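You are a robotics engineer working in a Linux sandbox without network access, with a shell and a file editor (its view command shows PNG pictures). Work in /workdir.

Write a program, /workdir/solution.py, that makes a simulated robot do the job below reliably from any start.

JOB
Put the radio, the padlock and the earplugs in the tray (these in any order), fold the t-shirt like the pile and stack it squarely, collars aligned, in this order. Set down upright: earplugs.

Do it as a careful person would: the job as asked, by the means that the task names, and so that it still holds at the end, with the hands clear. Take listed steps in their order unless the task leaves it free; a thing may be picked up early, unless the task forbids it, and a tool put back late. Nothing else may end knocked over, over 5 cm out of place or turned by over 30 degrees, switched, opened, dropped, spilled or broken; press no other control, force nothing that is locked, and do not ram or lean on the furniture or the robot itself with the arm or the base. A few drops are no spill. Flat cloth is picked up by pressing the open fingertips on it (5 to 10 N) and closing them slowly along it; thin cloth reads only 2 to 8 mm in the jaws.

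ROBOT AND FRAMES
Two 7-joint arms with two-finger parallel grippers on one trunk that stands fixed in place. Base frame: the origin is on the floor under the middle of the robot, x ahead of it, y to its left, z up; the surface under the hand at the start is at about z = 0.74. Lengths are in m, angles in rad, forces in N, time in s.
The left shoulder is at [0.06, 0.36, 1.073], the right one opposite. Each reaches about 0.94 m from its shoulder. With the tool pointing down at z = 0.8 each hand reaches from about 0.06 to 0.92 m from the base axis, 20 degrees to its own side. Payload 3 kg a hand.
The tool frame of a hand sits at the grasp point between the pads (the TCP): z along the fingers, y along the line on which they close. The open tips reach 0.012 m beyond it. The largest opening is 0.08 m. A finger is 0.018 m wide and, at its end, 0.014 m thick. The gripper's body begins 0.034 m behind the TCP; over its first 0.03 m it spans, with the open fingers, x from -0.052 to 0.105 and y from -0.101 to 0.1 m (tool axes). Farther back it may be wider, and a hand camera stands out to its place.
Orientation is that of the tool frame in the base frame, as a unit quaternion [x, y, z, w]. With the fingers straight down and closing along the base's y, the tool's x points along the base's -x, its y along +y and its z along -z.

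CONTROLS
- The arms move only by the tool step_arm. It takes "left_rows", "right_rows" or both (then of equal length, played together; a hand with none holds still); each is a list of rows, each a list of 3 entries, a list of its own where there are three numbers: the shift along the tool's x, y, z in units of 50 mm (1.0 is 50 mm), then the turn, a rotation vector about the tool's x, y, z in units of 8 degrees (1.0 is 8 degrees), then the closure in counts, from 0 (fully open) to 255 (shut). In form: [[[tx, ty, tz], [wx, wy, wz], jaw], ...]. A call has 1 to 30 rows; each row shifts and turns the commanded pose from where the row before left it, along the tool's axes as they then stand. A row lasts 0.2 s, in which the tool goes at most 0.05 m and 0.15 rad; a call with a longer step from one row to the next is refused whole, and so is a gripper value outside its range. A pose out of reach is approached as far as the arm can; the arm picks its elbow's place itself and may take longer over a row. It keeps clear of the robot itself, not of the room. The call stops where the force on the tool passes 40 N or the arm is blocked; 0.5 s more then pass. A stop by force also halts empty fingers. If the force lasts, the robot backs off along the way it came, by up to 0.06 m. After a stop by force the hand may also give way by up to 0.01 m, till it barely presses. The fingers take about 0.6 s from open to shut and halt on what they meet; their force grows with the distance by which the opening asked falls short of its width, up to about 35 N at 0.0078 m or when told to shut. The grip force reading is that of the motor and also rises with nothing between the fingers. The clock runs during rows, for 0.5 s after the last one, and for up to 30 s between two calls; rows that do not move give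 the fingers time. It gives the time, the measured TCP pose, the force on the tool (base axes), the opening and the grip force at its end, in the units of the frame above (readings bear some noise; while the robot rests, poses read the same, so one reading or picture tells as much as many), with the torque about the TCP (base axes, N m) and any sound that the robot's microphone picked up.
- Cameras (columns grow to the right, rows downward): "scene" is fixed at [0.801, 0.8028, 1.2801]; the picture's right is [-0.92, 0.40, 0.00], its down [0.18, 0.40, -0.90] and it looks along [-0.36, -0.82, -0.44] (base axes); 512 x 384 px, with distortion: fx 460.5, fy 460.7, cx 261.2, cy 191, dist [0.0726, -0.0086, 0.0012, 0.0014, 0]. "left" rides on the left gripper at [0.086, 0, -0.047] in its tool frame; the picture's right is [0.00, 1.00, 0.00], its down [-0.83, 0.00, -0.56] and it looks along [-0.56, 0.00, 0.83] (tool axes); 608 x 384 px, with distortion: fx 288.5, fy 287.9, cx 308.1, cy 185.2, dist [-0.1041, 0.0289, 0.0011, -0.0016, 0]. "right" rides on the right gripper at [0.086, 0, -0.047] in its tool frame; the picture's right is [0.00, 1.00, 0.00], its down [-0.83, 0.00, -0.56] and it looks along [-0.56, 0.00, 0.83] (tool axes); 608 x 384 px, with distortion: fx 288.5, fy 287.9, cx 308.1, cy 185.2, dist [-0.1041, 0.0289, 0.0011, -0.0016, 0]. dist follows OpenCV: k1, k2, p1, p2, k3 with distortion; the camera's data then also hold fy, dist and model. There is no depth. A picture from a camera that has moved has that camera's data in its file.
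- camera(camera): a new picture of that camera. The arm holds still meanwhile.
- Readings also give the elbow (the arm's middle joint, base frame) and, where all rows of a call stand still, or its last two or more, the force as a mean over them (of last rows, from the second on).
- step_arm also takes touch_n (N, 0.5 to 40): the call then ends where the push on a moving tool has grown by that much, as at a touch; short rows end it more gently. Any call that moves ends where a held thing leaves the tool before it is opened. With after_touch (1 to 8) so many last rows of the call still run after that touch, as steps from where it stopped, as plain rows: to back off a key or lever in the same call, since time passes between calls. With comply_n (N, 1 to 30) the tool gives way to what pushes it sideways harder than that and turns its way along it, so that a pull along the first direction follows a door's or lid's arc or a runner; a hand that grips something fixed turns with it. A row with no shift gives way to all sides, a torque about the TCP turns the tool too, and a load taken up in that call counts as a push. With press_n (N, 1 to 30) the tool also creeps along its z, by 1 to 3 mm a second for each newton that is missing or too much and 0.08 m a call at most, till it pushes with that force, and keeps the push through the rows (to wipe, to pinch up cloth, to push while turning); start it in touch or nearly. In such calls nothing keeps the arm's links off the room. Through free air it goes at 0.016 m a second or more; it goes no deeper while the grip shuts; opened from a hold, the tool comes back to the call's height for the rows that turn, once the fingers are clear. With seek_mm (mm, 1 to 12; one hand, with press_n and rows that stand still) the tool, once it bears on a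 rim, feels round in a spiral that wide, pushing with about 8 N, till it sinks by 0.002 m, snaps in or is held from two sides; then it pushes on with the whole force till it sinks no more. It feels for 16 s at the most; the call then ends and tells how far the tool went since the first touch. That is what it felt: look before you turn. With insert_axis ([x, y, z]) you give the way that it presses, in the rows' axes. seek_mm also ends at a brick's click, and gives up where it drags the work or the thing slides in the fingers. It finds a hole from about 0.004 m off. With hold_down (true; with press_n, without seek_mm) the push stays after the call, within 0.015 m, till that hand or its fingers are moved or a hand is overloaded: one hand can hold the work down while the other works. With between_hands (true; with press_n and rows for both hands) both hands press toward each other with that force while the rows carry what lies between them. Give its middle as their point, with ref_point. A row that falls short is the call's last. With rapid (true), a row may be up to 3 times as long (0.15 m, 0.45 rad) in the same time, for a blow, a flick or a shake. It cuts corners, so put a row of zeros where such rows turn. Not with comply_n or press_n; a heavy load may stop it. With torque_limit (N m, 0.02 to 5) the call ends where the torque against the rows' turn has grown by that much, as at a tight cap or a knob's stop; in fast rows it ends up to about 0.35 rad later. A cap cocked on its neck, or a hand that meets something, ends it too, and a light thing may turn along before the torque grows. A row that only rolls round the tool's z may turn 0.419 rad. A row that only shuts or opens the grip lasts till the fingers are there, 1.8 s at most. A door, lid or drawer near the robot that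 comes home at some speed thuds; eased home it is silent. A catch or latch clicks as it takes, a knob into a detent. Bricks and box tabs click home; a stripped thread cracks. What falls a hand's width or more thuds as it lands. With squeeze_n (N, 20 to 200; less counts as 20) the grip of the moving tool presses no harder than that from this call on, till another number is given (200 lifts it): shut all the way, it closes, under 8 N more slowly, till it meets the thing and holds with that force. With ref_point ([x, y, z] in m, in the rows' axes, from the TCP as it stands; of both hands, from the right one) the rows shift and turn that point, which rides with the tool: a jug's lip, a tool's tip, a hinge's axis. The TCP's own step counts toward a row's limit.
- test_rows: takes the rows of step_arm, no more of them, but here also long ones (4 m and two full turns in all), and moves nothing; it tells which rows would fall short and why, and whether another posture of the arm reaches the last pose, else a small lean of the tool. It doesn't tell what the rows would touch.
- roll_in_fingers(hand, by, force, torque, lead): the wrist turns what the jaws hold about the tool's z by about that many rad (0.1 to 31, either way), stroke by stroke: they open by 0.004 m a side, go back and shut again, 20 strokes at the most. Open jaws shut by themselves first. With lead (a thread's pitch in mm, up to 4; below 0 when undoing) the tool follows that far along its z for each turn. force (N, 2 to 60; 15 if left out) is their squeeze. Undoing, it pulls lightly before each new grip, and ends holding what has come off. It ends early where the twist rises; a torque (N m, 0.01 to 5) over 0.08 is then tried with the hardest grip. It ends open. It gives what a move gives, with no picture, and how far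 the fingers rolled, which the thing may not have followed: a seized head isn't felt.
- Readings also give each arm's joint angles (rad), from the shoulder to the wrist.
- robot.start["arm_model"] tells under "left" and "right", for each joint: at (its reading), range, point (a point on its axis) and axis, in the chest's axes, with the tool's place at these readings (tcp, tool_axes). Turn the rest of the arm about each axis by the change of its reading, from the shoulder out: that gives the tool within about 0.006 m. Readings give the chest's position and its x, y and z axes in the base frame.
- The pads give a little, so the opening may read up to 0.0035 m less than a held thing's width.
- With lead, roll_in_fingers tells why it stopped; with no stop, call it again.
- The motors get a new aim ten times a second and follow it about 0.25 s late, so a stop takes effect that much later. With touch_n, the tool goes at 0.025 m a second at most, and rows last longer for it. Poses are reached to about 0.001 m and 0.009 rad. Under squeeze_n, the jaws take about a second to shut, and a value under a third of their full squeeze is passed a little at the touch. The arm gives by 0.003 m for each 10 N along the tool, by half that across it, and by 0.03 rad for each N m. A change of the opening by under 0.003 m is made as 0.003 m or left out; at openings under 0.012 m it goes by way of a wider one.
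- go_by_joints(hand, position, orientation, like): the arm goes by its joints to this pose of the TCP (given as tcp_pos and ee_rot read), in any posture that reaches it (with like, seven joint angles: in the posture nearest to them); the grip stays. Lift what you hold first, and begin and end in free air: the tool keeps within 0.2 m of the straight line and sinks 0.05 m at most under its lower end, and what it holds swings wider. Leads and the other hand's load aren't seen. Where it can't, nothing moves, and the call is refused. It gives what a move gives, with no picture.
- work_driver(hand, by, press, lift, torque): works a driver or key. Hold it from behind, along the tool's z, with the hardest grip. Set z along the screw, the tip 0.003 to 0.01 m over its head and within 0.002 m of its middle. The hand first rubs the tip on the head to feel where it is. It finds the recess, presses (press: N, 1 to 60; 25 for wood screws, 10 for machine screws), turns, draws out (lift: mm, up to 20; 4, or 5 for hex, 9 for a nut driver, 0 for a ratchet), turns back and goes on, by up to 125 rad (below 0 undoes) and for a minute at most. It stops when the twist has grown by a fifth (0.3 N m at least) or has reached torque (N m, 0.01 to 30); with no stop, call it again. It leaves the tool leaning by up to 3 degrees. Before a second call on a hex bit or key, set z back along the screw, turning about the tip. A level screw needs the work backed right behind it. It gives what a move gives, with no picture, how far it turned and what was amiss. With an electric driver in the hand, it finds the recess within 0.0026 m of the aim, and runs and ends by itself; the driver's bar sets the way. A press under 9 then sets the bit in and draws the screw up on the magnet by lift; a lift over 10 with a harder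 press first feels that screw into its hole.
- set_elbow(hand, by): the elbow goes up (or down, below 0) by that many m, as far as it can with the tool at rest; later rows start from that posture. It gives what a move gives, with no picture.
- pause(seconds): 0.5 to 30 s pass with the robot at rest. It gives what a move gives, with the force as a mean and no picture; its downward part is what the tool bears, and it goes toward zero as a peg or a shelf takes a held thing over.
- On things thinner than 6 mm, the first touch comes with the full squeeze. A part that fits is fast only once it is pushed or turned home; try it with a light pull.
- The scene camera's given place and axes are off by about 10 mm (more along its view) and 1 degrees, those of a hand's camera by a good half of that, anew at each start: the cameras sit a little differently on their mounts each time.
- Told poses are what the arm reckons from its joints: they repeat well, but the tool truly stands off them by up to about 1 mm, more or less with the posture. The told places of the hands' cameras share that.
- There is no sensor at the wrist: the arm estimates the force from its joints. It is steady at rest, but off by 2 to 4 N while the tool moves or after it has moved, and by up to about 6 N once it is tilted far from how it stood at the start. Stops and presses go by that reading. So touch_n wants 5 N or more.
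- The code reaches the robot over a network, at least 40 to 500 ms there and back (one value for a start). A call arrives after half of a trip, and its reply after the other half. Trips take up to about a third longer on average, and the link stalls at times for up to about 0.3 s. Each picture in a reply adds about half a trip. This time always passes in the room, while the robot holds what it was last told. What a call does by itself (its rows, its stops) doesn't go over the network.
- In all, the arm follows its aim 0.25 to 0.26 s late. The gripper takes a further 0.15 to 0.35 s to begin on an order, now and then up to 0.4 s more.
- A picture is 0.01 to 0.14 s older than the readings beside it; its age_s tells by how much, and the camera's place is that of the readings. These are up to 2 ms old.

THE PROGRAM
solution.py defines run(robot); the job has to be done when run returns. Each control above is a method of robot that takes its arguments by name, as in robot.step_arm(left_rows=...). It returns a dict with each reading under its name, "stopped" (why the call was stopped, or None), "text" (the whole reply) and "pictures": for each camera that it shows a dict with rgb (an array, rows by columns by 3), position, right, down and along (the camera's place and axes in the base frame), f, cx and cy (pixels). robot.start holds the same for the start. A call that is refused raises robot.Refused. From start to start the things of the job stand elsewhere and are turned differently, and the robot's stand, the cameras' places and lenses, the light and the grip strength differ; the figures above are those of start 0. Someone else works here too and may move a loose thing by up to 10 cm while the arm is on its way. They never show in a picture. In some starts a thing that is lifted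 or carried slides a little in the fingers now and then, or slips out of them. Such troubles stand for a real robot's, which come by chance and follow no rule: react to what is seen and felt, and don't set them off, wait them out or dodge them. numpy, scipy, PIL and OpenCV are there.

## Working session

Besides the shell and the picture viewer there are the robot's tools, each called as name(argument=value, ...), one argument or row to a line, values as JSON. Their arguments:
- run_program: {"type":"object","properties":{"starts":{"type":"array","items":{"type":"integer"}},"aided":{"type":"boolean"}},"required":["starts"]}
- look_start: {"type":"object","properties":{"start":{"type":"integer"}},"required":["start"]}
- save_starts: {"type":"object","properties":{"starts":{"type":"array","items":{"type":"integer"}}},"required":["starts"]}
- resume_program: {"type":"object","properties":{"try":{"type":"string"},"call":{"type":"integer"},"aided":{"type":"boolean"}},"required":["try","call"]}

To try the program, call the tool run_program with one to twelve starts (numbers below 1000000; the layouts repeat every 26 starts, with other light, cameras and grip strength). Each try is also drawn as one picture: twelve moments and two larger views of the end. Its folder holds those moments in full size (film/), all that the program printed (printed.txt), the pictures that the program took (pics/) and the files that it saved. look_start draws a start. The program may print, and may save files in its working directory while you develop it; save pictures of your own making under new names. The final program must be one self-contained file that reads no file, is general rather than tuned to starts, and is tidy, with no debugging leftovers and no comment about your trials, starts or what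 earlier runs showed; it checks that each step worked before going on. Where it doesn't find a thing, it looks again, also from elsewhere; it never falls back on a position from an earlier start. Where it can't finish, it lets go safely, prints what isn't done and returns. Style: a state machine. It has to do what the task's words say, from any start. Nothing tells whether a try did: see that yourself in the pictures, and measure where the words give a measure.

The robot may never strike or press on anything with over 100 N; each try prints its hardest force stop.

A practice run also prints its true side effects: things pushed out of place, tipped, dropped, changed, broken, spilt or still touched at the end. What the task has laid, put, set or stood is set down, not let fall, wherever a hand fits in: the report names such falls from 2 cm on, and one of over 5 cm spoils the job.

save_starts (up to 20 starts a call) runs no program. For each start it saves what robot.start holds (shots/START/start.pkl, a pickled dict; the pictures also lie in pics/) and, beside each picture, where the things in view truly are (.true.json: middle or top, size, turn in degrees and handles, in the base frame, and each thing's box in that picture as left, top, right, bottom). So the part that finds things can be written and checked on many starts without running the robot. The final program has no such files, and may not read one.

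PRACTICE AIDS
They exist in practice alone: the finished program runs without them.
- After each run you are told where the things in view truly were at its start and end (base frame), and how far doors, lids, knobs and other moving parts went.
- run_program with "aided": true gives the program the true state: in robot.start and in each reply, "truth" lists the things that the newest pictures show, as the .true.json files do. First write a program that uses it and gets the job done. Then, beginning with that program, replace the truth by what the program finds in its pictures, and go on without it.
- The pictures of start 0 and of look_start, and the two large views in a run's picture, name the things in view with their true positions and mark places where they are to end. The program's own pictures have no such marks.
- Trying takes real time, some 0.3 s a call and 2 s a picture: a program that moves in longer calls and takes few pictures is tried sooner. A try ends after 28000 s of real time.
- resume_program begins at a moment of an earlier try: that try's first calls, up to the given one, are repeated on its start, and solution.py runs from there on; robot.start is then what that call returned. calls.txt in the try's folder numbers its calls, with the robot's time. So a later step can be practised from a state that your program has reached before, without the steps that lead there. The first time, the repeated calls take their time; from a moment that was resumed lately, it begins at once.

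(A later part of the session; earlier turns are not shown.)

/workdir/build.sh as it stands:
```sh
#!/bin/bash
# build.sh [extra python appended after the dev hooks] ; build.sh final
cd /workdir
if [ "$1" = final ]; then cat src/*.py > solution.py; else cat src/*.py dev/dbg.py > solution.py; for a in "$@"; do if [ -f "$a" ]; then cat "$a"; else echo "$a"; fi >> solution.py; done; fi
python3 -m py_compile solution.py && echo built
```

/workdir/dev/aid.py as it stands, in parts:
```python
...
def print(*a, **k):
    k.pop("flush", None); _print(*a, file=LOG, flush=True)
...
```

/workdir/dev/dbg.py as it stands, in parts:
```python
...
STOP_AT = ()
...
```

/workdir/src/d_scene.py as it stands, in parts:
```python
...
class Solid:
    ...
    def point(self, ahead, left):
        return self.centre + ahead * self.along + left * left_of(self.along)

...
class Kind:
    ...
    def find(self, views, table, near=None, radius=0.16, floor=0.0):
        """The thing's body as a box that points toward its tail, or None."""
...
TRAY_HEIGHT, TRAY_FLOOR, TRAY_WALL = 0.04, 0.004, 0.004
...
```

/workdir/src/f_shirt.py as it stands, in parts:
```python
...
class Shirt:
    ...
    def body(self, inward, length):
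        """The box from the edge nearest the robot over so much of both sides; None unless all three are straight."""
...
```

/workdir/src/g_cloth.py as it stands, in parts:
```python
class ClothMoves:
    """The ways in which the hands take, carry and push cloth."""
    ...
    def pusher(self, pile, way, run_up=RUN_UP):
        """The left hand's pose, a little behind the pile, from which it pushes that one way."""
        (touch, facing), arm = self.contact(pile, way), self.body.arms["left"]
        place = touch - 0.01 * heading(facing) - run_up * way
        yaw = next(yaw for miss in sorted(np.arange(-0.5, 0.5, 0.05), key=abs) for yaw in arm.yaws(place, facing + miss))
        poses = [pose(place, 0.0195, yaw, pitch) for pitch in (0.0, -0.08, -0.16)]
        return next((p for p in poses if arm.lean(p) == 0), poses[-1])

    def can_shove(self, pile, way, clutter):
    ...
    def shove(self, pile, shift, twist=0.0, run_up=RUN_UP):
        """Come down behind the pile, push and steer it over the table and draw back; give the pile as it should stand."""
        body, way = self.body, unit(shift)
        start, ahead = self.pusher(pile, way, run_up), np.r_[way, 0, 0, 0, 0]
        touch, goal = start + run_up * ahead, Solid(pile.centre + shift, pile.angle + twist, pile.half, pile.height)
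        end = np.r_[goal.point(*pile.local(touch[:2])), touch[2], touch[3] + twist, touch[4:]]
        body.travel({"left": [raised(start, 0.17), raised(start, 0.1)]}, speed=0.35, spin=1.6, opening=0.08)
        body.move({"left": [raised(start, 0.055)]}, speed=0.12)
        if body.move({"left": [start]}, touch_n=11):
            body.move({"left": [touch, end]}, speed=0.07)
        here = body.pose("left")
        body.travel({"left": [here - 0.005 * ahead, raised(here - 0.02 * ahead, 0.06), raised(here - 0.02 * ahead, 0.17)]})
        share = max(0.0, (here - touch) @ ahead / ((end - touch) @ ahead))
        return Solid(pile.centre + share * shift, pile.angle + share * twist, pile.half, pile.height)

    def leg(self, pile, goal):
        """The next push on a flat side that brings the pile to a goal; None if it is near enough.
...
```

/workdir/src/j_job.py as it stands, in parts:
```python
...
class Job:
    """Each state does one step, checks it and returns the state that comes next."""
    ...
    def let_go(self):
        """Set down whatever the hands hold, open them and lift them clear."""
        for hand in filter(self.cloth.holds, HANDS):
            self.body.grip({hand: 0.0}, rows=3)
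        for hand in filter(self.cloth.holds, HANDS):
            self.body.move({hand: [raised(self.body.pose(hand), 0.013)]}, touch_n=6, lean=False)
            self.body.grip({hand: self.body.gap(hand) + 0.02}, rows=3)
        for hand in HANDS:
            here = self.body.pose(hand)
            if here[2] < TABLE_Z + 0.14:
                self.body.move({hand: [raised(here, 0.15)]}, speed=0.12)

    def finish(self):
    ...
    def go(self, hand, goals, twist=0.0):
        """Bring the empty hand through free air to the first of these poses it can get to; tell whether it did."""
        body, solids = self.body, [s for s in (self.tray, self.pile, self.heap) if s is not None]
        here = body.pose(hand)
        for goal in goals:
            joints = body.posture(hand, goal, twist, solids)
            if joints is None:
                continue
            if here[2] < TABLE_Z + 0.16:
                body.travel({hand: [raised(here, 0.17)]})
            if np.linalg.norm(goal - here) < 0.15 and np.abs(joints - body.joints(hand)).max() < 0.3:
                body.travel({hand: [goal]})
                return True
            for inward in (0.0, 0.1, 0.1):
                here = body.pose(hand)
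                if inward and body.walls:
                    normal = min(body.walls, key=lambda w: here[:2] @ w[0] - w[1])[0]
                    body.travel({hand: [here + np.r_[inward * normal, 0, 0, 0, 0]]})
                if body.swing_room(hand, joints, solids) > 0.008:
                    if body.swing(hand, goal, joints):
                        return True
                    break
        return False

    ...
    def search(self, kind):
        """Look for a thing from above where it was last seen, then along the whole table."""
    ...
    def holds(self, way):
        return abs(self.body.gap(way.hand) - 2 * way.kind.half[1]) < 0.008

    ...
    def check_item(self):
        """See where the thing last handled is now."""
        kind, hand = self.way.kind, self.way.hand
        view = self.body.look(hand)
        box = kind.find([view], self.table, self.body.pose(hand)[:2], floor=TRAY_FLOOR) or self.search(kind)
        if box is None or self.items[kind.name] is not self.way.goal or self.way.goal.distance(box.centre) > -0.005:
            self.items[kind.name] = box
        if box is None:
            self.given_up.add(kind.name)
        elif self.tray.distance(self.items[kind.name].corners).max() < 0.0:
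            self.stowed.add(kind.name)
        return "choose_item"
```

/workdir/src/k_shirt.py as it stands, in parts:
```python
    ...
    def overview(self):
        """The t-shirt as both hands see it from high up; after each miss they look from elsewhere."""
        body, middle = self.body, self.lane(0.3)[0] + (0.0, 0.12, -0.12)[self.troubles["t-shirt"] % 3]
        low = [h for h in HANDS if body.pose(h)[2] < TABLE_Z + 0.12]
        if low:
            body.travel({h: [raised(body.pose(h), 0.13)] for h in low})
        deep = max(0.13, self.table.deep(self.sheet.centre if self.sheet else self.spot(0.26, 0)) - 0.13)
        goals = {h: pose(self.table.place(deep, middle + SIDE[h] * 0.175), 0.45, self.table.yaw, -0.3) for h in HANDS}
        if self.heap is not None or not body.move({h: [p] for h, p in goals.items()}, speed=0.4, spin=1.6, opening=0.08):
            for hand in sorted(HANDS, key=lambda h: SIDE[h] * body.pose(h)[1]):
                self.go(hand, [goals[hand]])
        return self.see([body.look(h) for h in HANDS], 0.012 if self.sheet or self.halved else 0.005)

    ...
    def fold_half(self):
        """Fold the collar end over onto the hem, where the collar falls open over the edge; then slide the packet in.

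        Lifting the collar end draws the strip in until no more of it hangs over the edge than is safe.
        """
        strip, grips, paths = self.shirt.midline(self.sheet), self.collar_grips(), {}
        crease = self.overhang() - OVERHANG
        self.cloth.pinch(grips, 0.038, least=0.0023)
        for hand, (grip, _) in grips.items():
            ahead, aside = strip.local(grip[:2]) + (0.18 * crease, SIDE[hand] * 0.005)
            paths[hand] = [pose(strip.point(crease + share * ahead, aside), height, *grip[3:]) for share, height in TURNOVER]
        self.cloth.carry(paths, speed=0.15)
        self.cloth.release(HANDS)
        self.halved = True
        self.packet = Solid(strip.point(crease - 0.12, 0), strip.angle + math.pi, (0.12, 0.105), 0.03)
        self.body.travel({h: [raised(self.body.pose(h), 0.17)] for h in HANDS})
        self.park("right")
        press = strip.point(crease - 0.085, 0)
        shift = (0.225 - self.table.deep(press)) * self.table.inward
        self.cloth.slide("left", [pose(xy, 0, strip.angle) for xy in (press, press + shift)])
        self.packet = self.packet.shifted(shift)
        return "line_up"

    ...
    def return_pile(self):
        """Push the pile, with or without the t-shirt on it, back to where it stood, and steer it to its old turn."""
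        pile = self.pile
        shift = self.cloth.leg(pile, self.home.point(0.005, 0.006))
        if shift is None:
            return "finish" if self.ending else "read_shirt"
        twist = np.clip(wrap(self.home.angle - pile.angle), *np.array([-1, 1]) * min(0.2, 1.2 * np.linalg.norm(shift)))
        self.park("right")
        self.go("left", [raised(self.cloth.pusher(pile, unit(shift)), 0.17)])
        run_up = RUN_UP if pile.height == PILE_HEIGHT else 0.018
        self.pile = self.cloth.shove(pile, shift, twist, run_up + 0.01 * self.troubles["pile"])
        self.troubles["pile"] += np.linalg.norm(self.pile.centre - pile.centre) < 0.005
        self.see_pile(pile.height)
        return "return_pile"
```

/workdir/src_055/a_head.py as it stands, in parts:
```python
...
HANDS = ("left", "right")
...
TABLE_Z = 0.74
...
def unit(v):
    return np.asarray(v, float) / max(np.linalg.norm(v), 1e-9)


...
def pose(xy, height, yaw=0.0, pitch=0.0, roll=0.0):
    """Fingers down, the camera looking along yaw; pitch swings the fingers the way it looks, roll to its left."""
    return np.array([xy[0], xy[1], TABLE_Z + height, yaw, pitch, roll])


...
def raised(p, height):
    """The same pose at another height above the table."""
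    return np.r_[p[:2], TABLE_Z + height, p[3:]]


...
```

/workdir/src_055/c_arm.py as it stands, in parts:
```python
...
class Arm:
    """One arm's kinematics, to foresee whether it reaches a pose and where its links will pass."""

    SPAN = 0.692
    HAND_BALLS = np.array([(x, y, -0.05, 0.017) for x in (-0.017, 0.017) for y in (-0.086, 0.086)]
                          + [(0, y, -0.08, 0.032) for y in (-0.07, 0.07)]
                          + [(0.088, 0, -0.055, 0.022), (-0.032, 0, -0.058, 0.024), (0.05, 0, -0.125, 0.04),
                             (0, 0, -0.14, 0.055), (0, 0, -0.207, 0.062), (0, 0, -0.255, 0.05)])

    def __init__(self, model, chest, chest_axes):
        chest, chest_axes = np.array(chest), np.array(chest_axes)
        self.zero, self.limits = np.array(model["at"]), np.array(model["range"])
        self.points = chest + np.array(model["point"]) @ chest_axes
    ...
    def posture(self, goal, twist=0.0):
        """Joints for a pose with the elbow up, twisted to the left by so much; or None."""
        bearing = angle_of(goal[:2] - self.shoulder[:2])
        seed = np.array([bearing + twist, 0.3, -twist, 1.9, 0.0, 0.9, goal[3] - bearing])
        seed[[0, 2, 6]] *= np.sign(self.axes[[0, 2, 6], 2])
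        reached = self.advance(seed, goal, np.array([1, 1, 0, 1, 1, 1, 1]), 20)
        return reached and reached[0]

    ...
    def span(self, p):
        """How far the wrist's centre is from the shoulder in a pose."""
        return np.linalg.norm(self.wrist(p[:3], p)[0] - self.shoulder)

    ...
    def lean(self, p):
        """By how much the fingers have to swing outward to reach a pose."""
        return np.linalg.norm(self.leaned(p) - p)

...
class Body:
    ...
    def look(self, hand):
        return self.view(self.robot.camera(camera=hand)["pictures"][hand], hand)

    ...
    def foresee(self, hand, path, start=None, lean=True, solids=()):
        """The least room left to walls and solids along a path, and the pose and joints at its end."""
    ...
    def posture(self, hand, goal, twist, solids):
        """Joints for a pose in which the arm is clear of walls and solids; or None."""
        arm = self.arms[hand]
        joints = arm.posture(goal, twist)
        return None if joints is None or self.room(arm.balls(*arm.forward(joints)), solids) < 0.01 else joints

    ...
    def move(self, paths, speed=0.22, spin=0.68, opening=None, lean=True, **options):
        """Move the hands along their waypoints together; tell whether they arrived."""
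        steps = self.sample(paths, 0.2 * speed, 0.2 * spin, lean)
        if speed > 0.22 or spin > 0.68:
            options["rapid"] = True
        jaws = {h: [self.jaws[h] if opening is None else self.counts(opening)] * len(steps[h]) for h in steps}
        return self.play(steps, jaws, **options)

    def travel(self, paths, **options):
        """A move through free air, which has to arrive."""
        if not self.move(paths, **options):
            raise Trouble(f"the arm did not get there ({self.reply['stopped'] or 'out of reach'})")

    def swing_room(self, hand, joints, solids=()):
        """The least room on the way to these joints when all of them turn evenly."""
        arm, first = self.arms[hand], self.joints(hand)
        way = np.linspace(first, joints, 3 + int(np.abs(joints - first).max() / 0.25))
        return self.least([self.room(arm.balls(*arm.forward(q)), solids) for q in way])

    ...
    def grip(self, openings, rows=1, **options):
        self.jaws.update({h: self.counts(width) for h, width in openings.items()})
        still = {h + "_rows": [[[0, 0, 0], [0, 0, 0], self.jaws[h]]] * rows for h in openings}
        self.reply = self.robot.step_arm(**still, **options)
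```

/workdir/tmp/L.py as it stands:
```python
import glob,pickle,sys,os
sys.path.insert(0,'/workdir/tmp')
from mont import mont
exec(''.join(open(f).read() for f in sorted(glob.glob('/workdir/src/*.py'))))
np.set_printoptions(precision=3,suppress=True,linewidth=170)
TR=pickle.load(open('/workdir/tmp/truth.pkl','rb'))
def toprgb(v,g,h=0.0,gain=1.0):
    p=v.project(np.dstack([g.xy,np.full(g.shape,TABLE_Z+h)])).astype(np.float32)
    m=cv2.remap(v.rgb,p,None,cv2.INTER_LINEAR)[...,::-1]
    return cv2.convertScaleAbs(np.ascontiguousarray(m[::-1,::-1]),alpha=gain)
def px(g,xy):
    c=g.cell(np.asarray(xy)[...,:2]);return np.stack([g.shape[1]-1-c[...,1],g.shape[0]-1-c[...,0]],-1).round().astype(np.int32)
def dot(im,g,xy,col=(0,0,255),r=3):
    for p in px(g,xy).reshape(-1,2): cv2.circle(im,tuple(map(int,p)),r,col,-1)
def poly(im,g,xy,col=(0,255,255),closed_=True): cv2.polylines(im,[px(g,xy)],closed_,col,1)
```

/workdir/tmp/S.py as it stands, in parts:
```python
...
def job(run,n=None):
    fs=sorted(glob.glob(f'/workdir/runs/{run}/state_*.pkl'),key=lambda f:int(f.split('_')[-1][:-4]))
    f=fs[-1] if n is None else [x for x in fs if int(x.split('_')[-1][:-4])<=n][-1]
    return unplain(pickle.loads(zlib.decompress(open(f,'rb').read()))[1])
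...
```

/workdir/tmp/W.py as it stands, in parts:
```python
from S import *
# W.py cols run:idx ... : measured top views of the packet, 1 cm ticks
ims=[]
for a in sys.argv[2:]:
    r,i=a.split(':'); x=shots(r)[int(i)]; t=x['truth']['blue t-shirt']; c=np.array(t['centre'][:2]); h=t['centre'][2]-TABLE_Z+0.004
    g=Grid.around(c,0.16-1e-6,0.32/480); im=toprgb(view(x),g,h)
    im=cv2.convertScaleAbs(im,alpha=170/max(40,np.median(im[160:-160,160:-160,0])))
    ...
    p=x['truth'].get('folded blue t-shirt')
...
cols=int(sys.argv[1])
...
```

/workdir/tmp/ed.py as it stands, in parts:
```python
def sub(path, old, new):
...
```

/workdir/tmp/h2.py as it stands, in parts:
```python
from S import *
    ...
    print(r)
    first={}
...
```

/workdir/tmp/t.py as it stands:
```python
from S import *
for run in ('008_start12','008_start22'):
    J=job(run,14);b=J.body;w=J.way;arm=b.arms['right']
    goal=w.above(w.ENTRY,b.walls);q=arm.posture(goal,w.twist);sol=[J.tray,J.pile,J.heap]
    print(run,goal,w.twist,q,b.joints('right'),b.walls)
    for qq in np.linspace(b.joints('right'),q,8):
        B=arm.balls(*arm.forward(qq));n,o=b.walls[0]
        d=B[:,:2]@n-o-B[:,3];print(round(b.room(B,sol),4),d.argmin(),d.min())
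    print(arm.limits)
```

```bash
cd /workdir && export PYTHONPATH=$PYTHONPATH:tmp && for s in 113 105 118 127 129 104 108 109 111 112 115; do echo == $s; grep -E "^   jut|packet half" runs/057_start$s/log.txt | tail -4| cut -c1-170; done; python3 tmp/S.py tmp/a.png 4 0.65 057_start113:line_up,check_stack 057_start105:line_up,check_stack
```

```text
== 113
   jut line_up 1 0.0030 box [ 0.795 -0.054] [0.236 0.226] 0.047 pile [0.634 0.223] [0.225 0.199] -0.132 overlap 
   jut line_up -1 0.0040 box [ 0.795 -0.054] [0.236 0.226] 0.047 pile [0.634 0.223] [0.225 0.199] -0.132 overlap 
   jut check_stack 1 0.0055 box [0.629 0.223] [0.227 0.231] -0.133 pile [0.634 0.223] [0.225 0.199] -0.132 overlap [0.006 0.017]
   jut check_stack -1 0.0135 box [0.629 0.223] [0.227 0.231] -0.133 pile [0.634 0.223] [0.225 0.199] -0.132 overlap [0.006 0.017]
== 105
   jut line_up 1 0.0020 box [ 0.783 -0.008] [0.234 0.23 ] 0.065 pile [0.597 0.301] [0.225 0.199] -0.215 overlap 
   jut line_up -1 0.0050 box [ 0.783 -0.008] [0.234 0.23 ] 0.065 pile [0.597 0.301] [0.225 0.199] -0.215 overlap 
   jut check_stack 1 0.0070 box [0.595 0.303] [0.229 0.229] -0.215 pile [0.597 0.301] [0.225 0.199] -0.215 overlap [0.004 0.016]
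   jut check_stack -1 0.0020 box [0.595 0.303] [0.229 0.229] -0.215 pile [0.597 0.301] [0.225 0.199] -0.215 overlap [0.004 0.016]
== 118
   jut line_up 1 0.0020 box [0.76 0.02] [0.234 0.209] 0.043 pile [0.61  0.304] [0.222 0.203] -0.296 overlap 
   jut line_up -1 0.0020 box [0.76 0.02] [0.234 0.209] 0.043 pile [0.61  0.304] [0.222 0.203] -0.296 overlap 
   jut check_stack 1 0.0035 box [0.602 0.306] [0.225 0.219] -0.288 pile [0.61  0.304] [0.222 0.203] -0.296 overlap [0.009 0.009]
   jut check_stack -1 0.0075 box [0.602 0.306] [0.225 0.219] -0.288 pile [0.61  0.304] [0.222 0.203] -0.296 overlap [0.009 0.009]
== 127
   jut line_up 1 0.0020 box [ 0.678 -0.047] [0.239 0.205] 0.021 pile [0.489 0.264] [0.229 0.201] 0.457 overlap 
   jut line_up -1 0.0010 box [ 0.678 -0.047] [0.239 0.205] 0.021 pile [0.489 0.264] [0.229 0.201] 0.457 overlap 
   jut check_stack 1 0.0110 box [0.478 0.267] [0.228 0.214] 0.489 pile [0.489 0.264] [0.229 0.201] 0.457 overlap [0.011 0.018]
   jut check_stack -1 0.0025 box [0.478 0.267] [0.228 0.214] 0.489 pile [0.489 0.264] [0.229 0.201] 0.457 overlap [0.011 0.018]
== 129
   jut line_up 1 0.0020 box [0.703 0.046] [0.234 0.205] -0.02 pile [0.538 0.31 ] [0.221 0.198] 0.199 overlap 
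   jut line_up -1 0.0030 box [0.703 0.046] [0.234 0.205] -0.02 pile [0.538 0.31 ] [0.221 0.198] 0.199 overlap 
   jut check_stack 1 0.0035 box [0.535 0.311] [0.225 0.21 ] 0.209 pile [0.538 0.31 ] [0.221 0.198] 0.199 overlap [0.006 0.008]
   jut check_stack -1 0.0020 box [0.535 0.311] [0.225 0.21 ] 0.209 pile [0.538 0.31 ] [0.221 0.198] 0.199 overlap [0.006 0.008]
== 104
   jut line_up 1 0.0010 box [ 0.753 -0.093] [0.236 0.207] 0.058 pile [0.574 0.225] [0.228 0.199] 0.223 overlap 
   jut line_up -1 0.0030 box [ 0.753 -0.093] [0.236 0.207] 0.058 pile [0.574 0.225] [0.228 0.199] 0.223 overlap 
   jut check_stack 1 0.0135 box [0.569 0.223] [0.231 0.219] 0.176 pile [0.574 0.225] [0.228 0.199] 0.223 overlap [0.012 0.015]
   jut check_stack -1 0.0030 box [0.569 0.223] [0.231 0.219] 0.176 pile [0.574 0.225] [0.228 0.199] 0.223 overlap [0.012 0.015]
== 108
   jut line_up 1 0.0030 box [ 0.729 -0.1  ] [0.239 0.208] 0.077 pile [0.529 0.213] [0.236 0.202] 0.154 overlap 
   jut line_up -1 0.0030 box [ 0.729 -0.1  ] [0.239 0.208] 0.077 pile [0.529 0.213] [0.236 0.202] 0.154 overlap 
   jut check_stack 1 0.0115 box [0.513 0.214] [0.253 0.217] 0.127 pile [0.529 0.213] [0.236 0.202] 0.154 overlap [0.028 0.014]
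   jut check_stack -1 0.0100 box [0.513 0.214] [0.253 0.217] 0.127 pile [0.529 0.213] [0.236 0.202] 0.154 overlap [0.028 0.014]
== 109
   jut line_up 1 0.0020 box [0.624 0.045] [0.233 0.202] -0.01 pile [0.472 0.317] [0.232 0.202] 0.005 overlap 
   jut line_up -1 0.0040 box [0.624 0.045] [0.233 0.202] -0.01 pile [0.472 0.317] [0.232 0.202] 0.005 overlap 
   jut check_stack 1 0.0025 box [0.461 0.317] [0.24  0.206] -0.004 pile [0.472 0.317] [0.232 0.202] 0.005 overlap [0.017 0.003]
   jut check_stack -1 0.0020 box [0.461 0.317] [0.24  0.206] -0.004 pile [0.472 0.317] [0.232 0.202] 0.005 overlap [0.017 0.003]
== 111
   jut line_up 1 0.0010 box [0.67  0.017] [0.233 0.205] 0.042 pile [0.489 0.321] [0.233 0.201] 0.05 overlap 
   jut line_up -1 0.0060 box [0.67  0.017] [0.233 0.205] 0.042 pile [0.489 0.321] [0.233 0.201] 0.05 overlap 
   jut check_stack 1 0.0030 box [0.476 0.318] [0.239 0.215] 0.062 pile [0.489 0.321] [0.233 0.201] 0.05 overlap [0.017 0.011]
   jut check_stack -1 0.0020 box [0.476 0.318] [0.239 0.215] 0.062 pile [0.489 0.321] [0.233 0.201] 0.05 overlap [0.017 0.011]
== 112
   jut line_up 1 0.0030 box [ 0.808 -0.073] [0.242 0.197] 0.005 pile [0.654 0.209] [0.222 0.202] -0.109 overlap 
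   jut line_up -1 0.0010 box [ 0.808 -0.073] [0.242 0.197] 0.005 pile [0.654 0.209] [0.222 0.202] -0.109 overlap 
   jut check_stack 1 0.0110 box [0.652 0.213] [0.24  0.209] -0.087 pile [0.654 0.209] [0.222 0.202] -0.109 overlap [0.014 0.01 ]
   jut check_stack -1 0.0105 box [0.652 0.213] [0.24  0.209] -0.087 pile [0.654 0.209] [0.222 0.202] -0.109 overlap [0.014 0.01 ]
== 115
   jut line_up 1 0.0020 box [0.698 0.018] [0.235 0.207] 0.025 pile [0.535 0.314] [0.225 0.198] 0.021 overlap 
   jut line_up -1 0.0010 box [0.698 0.018] [0.235 0.207] 0.025 pile [0.535 0.314] [0.225 0.198] 0.021 overlap 
   jut check_stack 1 0.0030 box [0.525 0.322] [0.227 0.205] 0.066 pile [0.535 0.314] [0.225 0.198] 0.021 overlap [0.016 0.017]
   jut check_stack -1 0.0030 box [0.525 0.322] [0.227 0.205] 0.066 pile [0.535 0.314] [0.225 0.198] 0.021 overlap [0.016 0.017]
```

View /workdir/tmp/a.png

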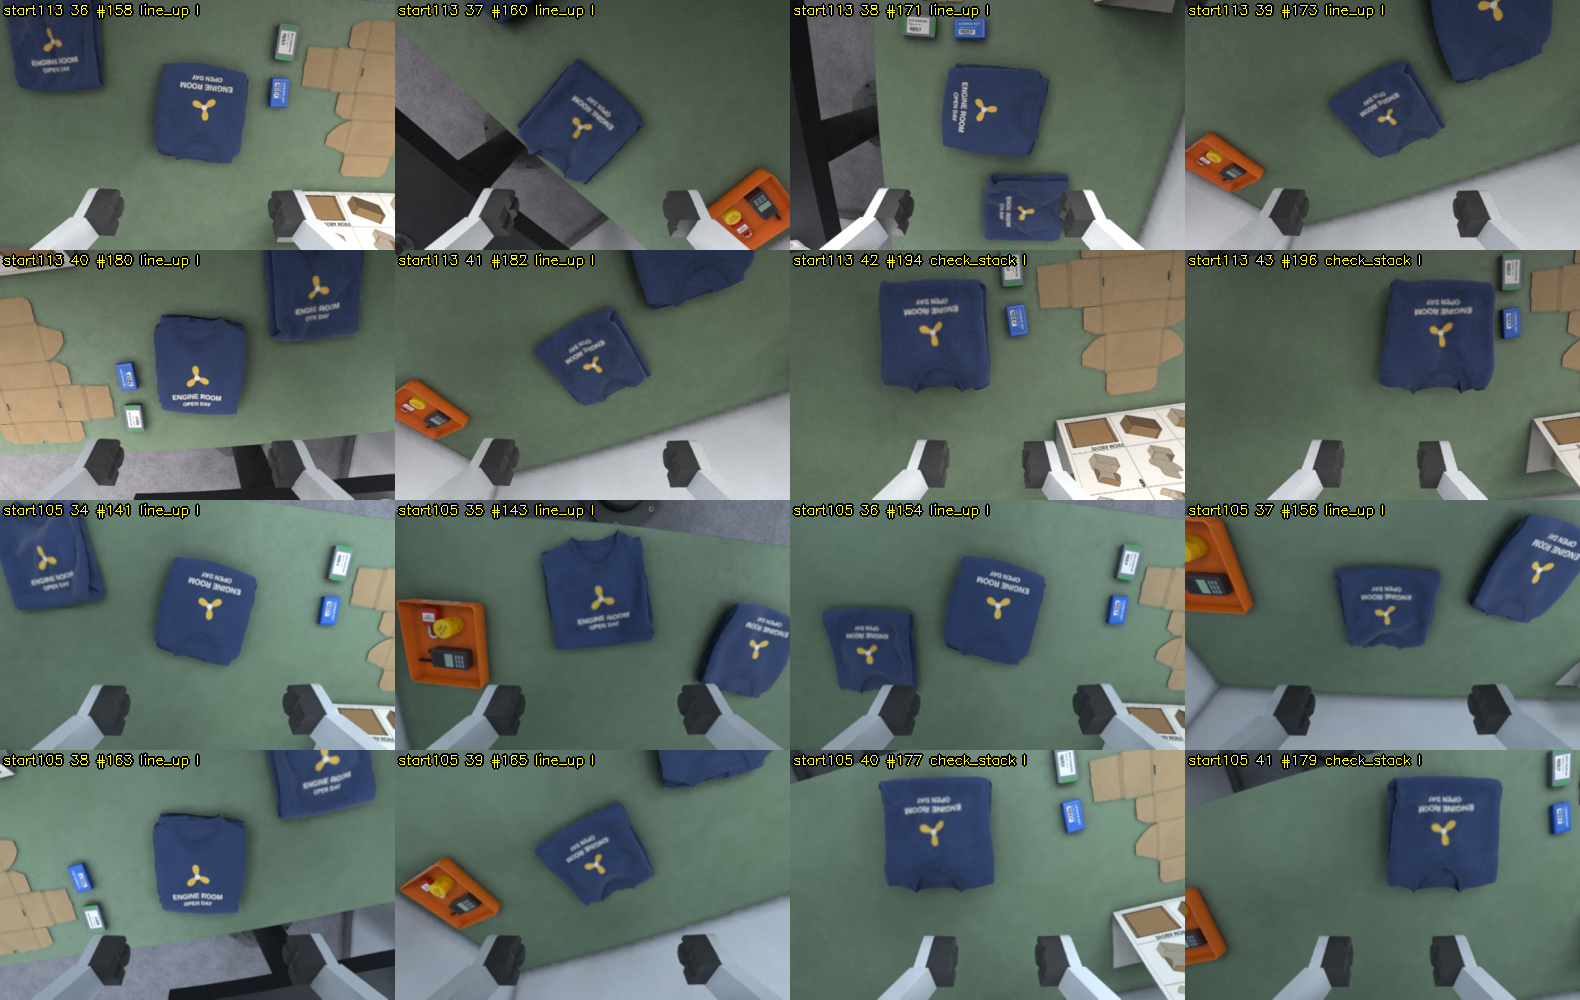

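```bash
cd /workdir && export PYTHONPATH=$PYTHONPATH:tmp && cat tmp/E.py; python3 tmp/E.py 057 118,127,129,104,108,111,112,115; python3 tmp/h2.py 057
```

```text
# E.py batch : for each run the packet before stacking, the stack after landing and the last look
import sys,subprocess,glob,os
from S import shots
args=[]
for d in sorted(glob.glob(f'runs/{sys.argv[1]}_start*')):
    r=os.path.basename(d)
    if len(sys.argv)>2 and r.split('start')[1] not in sys.argv[2].split(','): continue
    S=shots(r); st=[x['state'] for x in S]
    if 'check_stack' not in st: continue
    i=st.index('check_stack'); first=st.index('line_up')+1
    args+= [f'{r}:{first}',f'{r}:{i-1}',f'{r}:{i}',f'{r}:{len(S)-1}']
subprocess.run(['python3','tmp/W.py','4']+args)
057_start104
   line_up [0. 0. 0.] [0. 0. 0.]
   line_up [-49.   2.   0.] [-48.   2.  -1.]
   line_up [-213. -101.   -4.] [-212. -102.   -4.]
   return_pile [-34. -71.   1.] [-40. -73.   0.]
   return_pile [-30.   2. -11.] [-36.  -8.  -9.]
   return_pile [16.  9. -7.] [ 9. -1. -6.]
   home seen - true [-0.  1.] -1.9 stack seen - true [-0.  0.] -3.9
057_start105
   line_up [0. 0. 0.] [0. 0. 0.]
   line_up [-58.   4.  -2.] [-58.   6.  -2.]
   return_pile [ 8. -8.  1.] [ 2. -6.  2.]
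   home seen - true [-6. -3.] -2.1 stack seen - true [ 0. -4.] -1.9
057_start108
   line_up [0. 0. 0.] [0. 0. 0.]
   line_up [-60.  -7.   0.] [-59.  -7.   0.]
   line_up [-220. -231.  -15.] [-217. -228.  -15.]
   return_pile [-129. -213.   -8.] [-134. -211.   -8.]
   return_pile [   5. -169.    3.] [  -3. -173.    3.]
   return_pile [-36.  -5. -18.] [-37. -12. -17.]
   return_pile [  9.   5. -12.] [  7.  -2. -11.]
   home seen - true [-6.  2.] -1.6 stack seen - true [-5.  8.] -3.0
057_start109
   line_up [0. 0. 0.] [0. 0. 0.]
   line_up [-206. -214.  -14.] [-210. -224.  -15.]
   home seen - true [-4. -2.] -1.4 stack seen - true [-19.   2.] -2.2
057_start111
   line_up [0. 0. 0.] [0. 0. 0.]
   line_up [-168. -114.  -10.] [-168. -120.  -10.]
   return_pile [ -40. -100.   -2.] [ -46. -103.   -2.]
   return_pile [ 31. -83.   1.] [ 24. -85.   1.]
   return_pile [13. 12. -5.] [ 7.  3. -3.]
   home seen - true [-4. -4.] -2.1 stack seen - true [-1. -2.] -1.0
057_start112
   line_up [0. 0. 0.] [0. 0. 0.]
   line_up [ -94. -193.   -5.] [ -92. -197.   -5.]
   return_pile [ -13. -193.    3.] [ -19. -191.    2.]
   return_pile [-7. 13. -1.] [-15.   6.   0.]
   home seen - true [-5.  2.] -1.4 stack seen - true [1. 5.] -0.5
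057_start113
   line_up [0. 0. 0.] [0. 0. 0.]
   line_up [-54.   0.  -3.] [-55.  -3.  -3.]
   return_pile [ 8. -5.  2.] [ 2. -4.  2.]
   home seen - true [-6. -0.] -1.9 stack seen - true [-0. -4.] -3.4
057_start115
   line_up [0. 0. 0.] [0. 0. 0.]
   line_up [-48.  -3.  -1.] [-47.  -3.   0.]
   line_up [-224.  -75.   -4.] [-227.  -78.   -3.]
   return_pile [-56. -55.   2.] [-63. -55.   3.]
   return_pile [ 21. -40.   2.] [ 13. -39.   4.]
   return_pile [ 7. 16.  3.] [ 0. 12.  4.]
   home seen - true [-4.  0.] -1.9 stack seen - true [-3.  5.] -0.7
057_start118
   line_up [0. 0. 0.] [0. 0. 0.]
   line_up [-113. -223.   -7.] [-110. -222.   -4.]
   return_pile [ -65. -231.    0.] [ -71. -232.    1.]
   return_pile [ -30. -235.    1.] [ -37. -235.    3.]
   return_pile [6. 8. 2.] [0. 4. 5.]
   home seen - true [-4.  1.] -1.9 stack seen - true [-5.  7.] -2.1
057_start127
   line_up [0. 0. 0.] [0. 0. 0.]
   line_up [-115.  -73.    0.] [-116.  -75.   -1.]
   return_pile [12.  3.  4.] [ 5. -1.  3.]
   home seen - true [-6. -2.] -1.5 stack seen - true [-7.  3.] -0.9
057_start129
   line_up [0. 0. 0.] [0. 0. 0.]
   home seen - true [-3. -1.] -1.6 stack seen - true [-7. -1.] -1.0
```

View /workdir/tmp/a.png

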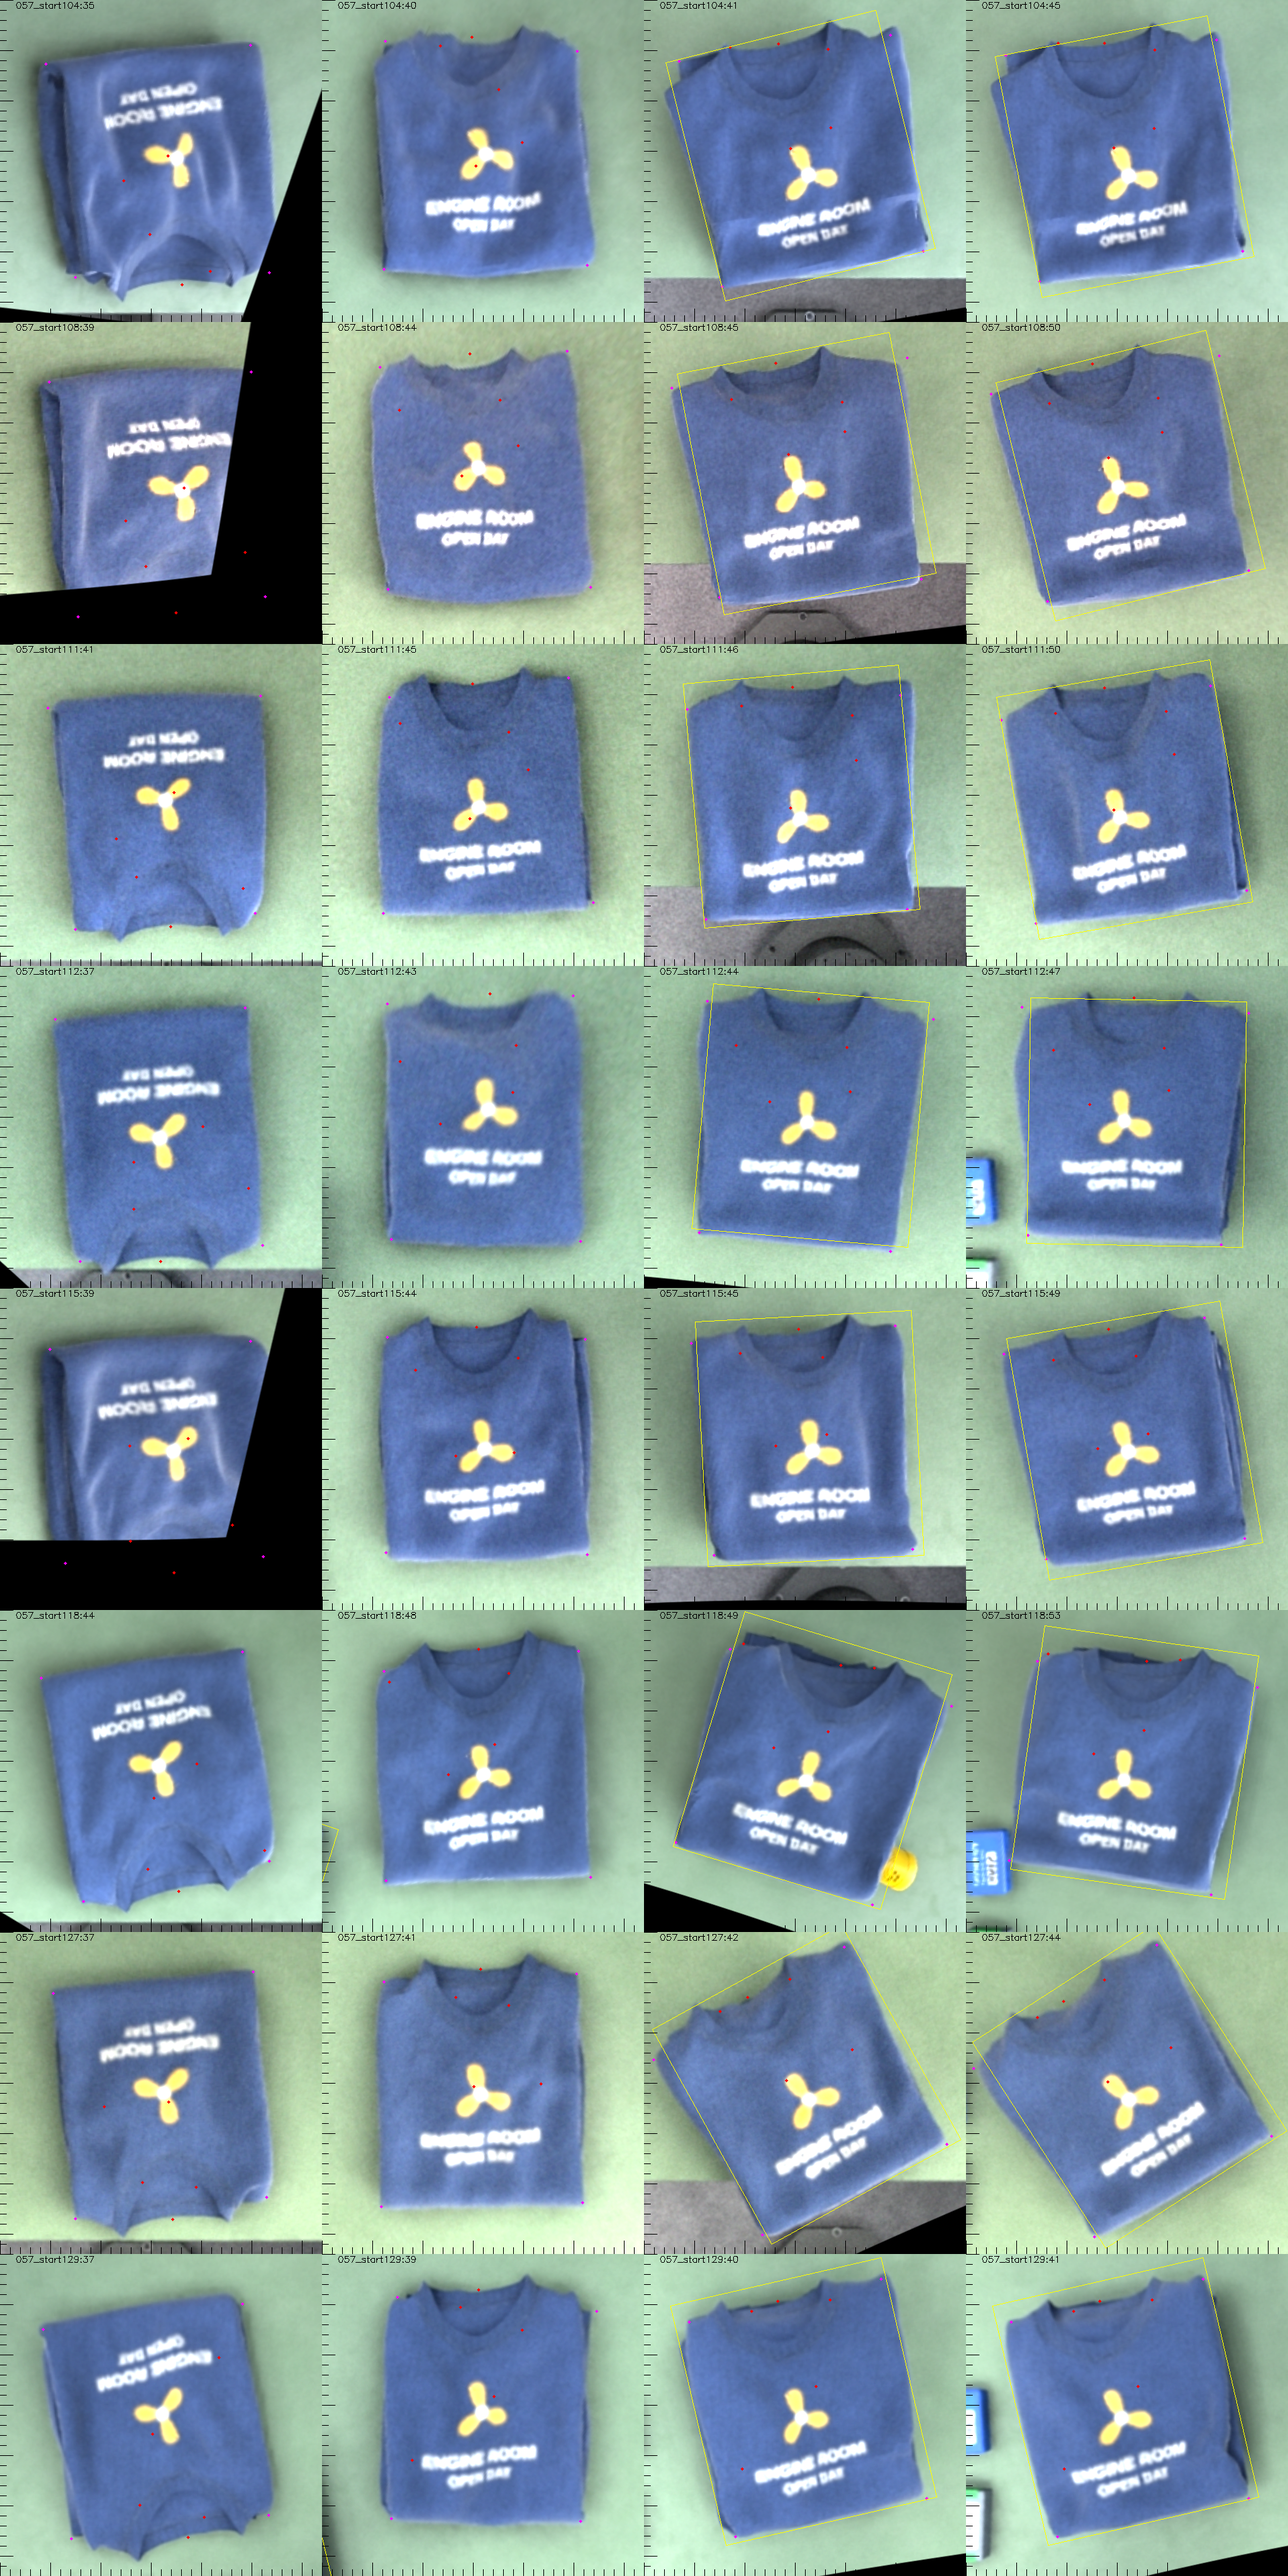

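```bash
cd /workdir && export PYTHONPATH=$PYTHONPATH:tmp && cp -r src src_057 && cat tmp/ed.py && python3 - <<'E'
from ed import *
sub(C,'''    def swing_room(self''','''    def rising(self, hand, height):
        """The hand's way up to a height; close before the trunk it leads forward too."""
        here = self.pose(hand)
        top = raised(here, height)
        top[0] = max(top[0], math.sqrt(max(0.0, 0.31 ** 2 - top[1] ** 2)))
        return [raised(here, min(height, here[2] - TABLE_Z + 0.02)), top]

    def swing_room(self''')
sub(J,'''            here = self.body.pose(hand)
            if here[2] < TABLE_Z + 0.14:
                self.body.move({hand: [raised(here, 0.15)]}, speed=0.12)
''','''            if self.body.pose(hand)[2] < TABLE_Z + 0.14:
                self.body.move({hand: self.body.rising(hand, 0.15)}, speed=0.12)
''')
sub(J,'body.travel({hand: [raised(here, 0.17)]})','body.travel({hand: body.rising(hand, 0.17)})')
sub(K,'body.travel({h: [raised(body.pose(h), 0.13)] for h in low})','body.travel({h: body.rising(h, 0.13) for h in low})')
sub(K,'self.body.travel({h: [raised(self.body.pose(h), 0.17)] for h in HANDS})','self.body.travel({h: self.body.rising(h, 0.17) for h in HANDS})')
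sub(C,"    SPAN = 0.692\n","    LEAST_SPAN, SPAN = 0.213, 0.692\n")
sub(G,'''        return next((p for p in poses if arm.lean(p) == 0), poses[-1])
''','''        return next((p for p in poses if arm.LEAST_SPAN < arm.span(p) <= arm.SPAN), poses[-1])

    def hovering(self, p, height):
        """The pusher's pose at a height; where the arm would fold too tightly, the wrist leans ahead."""
        arm = self.body.arms["left"]
        poses = [raised(p, height) - (0, 0, 0, 0, pitch, 0) for pitch in np.arange(0, 0.5, 0.05)]
        return next((p for p in poses if arm.span(p) > arm.LEAST_SPAN + 0.01), poses[-1])
''')
sub(G,'''        body.travel({"left": [raised(start, 0.17), raised(start, 0.1)]}, speed=0.35, spin=1.6, opening=0.08)
        body.move({"left": [raised(start, 0.055)]}, speed=0.12)''','''        body.travel({"left": [self.hovering(start, h) for h in (0.17, 0.1)]}, speed=0.35, spin=1.6, opening=0.08)
        body.move({"left": [self.hovering(start, 0.055)]}, speed=0.12)''')
sub(G,'''[here - 0.005 * ahead, raised(here - 0.02 * ahead, 0.06), raised(here - 0.02 * ahead, 0.17)]})''','''[here - 0.005 * ahead] + [self.hovering(here - 0.02 * ahead, h) for h in (0.06, 0.17)]})''')
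sub(K,'[raised(self.cloth.pusher(pile, unit(shift)), 0.17)]','[self.cloth.hovering(self.cloth.pusher(pile, unit(shift)), 0.17)]')
sub(J,'''        """See where the thing last handled is now."""
        kind, hand = self.way.kind, self.way.hand
        view = self.body.look(hand)
        box = kind.find([view], self.table, self.body.pose(hand)[:2], floor=TRAY_FLOOR) or self.search(kind)
''','''        """See where the thing last handled is now; if it does not show, feel whether it clings to a finger."""
        kind, hand = self.way.kind, self.way.hand
        box = kind.find([self.body.look(hand)], self.table, self.body.pose(hand)[:2], floor=TRAY_FLOOR)
        if box is None and self.way.box is self.way.goal:
            self.body.grip({hand: 0.0})
            if self.holds(self.way):
                self.troubles[kind.name] += 1
                return "place_item"
        box = box or self.search(kind)
''')
E
python3 - <<'E'
from S import *
j=job('057_start109',209);j.cloth=ClothMoves(j.body);a=j.body.arms['left']
sh=j.cloth.leg(j.pile,j.home.point(0.005,0.006));print(sh)
p=j.cloth.pusher(j.pile,unit(sh),0.018);print(p,a.span(p))
for h in (0.17,0.1,0.055):
    q=j.cloth.hovering(p,h);print(q,a.span(q),j.body.posture('left',q,0,[j.pile]))
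print(j.body.foresee('left',[j.cloth.hovering(p,h) for h in (0.17,0.1,0.055)]+[p]))
E
grep -n "" runs/057_start118/calls.txt | sed -n 56,70p
```

```text
def sub(path, old, new):
    s=open(path).read(); assert s.count(old)==1,(path,old,s.count(old)); open(path,'w').write(s.replace(old,new))
def between(path, a, b, new):
    s=open(path).read(); i=s.index(a); j=s.index(b,i) if b else len(s); open(path,'w').write(s[:i]+new+s[j:])
J='src/j_job.py';K='src/k_shirt.py';G='src/g_cloth.py';F='src/f_shirt.py';A='src/a_head.py';C='src/c_arm.py';D='src/d_scene.py';B='src/b_view.py';I='src/e_items.py'
[ 0.23  -0.001]
[ 0.312  0.318  0.759 -0.004 -0.16   0.   ] 0.22270327436080514
[ 0.312  0.318  0.91  -0.004 -0.26   0.   ] 0.23092100393384843 [ 0.148 -0.478  0.     2.98   0.047  0.897  0.11 ]
[ 0.312  0.318  0.84  -0.004 -0.26   0.   ] 0.2233888614406826 [ 0.156 -0.204  0.     3.007  0.069  0.597  0.091]
[ 0.312  0.318  0.795 -0.004 -0.26   0.   ] 0.22994762943452696 [0.168 0.024 0.    2.983 0.109 0.394 0.058]
(np.float64(0.050693264804893334), (array([ 0.312,  0.318,  0.759, -0.004, -0.16 ,  0.   ]), array([0.048, 0.201, 0.1  , 3.006, 0.017, 0.094, 0.126])))
56:56 107.2 s step_arm
57:57 109.7 s step_arm
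58:58 111.2 s step_arm
59:59 112.5 s step_arm
60:60 117.0 s step_arm
61:61 117.3 s camera
62:62 120.7 s step_arm
63:63 122.6 s step_arm
64:64 124.2 s step_arm
65:65 124.6 s camera
66:66 126.3 s step_arm
67:67 129.2 s go_by_joints
68:68 129.6 s camera
69:69 131.2 s step_arm
70:70 131.6 s camera
```

```bash
cd /workdir && export PYTHONPATH=$PYTHONPATH:tmp && python3 - <<'E'
from ed import *
sub(C,"0.213, 0.692","0.205, 0.692")
sub(G,"arm.LEAST_SPAN + 0.01","arm.LEAST_SPAN + 0.02")
E
cat > dev/r118.py <<'E'
_run = Job.run
def run_(s, state="survey"):
    s.way.box = s.items["earplugs"] = s.way.goal
    return _run(s, state)
Job.run = run_
RESUME = ("057_start118", 64, "check_item"); STOP_AT = ("read_shirt",)
E
./build.sh dev/t.py dev/r118.py
```

```text
built
```

resume_program(
  try="057_start118",
  call=64,
  aided=true,
)

```text
start 118: the program ran to its end; ended at 466 s after 222 calls; force stops 0; side effects: shirt plugs is still touched; picture: runs/058_start118/film.png
truly, at the start (base frame, m): radio middle [0.491, -0.381, 0.755], turned 120.0 degrees; shirt tray top [0.69, -0.35, 0.744], turned -90.0 degrees; padlock middle [0.533, -0.142, 0.75], turned 52.0 degrees; earplugs middle [0.508, 0.223, 0.762], turned 171.0 degrees; blue t-shirt middle [0.686, 0.159, 0.77], its own corners (two of the hem, then the upper outer ends) [[0.608, 0.175, 0.742], [0.676, 0.129, 0.744], [0.678, 0.072, 0.741], [0.627, 0.245, 0.741]], the middle of its top edge [0.786, 0.139, 0.749], 18% lying open; tray middle [0.69, -0.35, 0.76], turned -90.0 degrees
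truly, at the end (base frame, m): radio middle [0.73, -0.36, 0.759], turned -179.0 degrees; shirt tray top [0.69, -0.35, 0.744], turned -90.0 degrees; padlock middle [0.642, -0.385, 0.754], turned 91.0 degrees; earplugs middle [0.654, -0.332, 0.884], turned 35.0 degrees; blue t-shirt middle [0.686, 0.159, 0.77], its own corners (two of the hem, then the upper outer ends) [[0.608, 0.175, 0.742], [0.676, 0.129, 0.744], [0.678, 0.072, 0.741], [0.627, 0.245, 0.741]], the middle of its top edge [0.786, 0.139, 0.749], 18% lying open; tray middle [0.69, -0.35, 0.76], turned -90.0 degrees
Not done: the earplugs not in the tray, the t-shirt not folded and stacked
```

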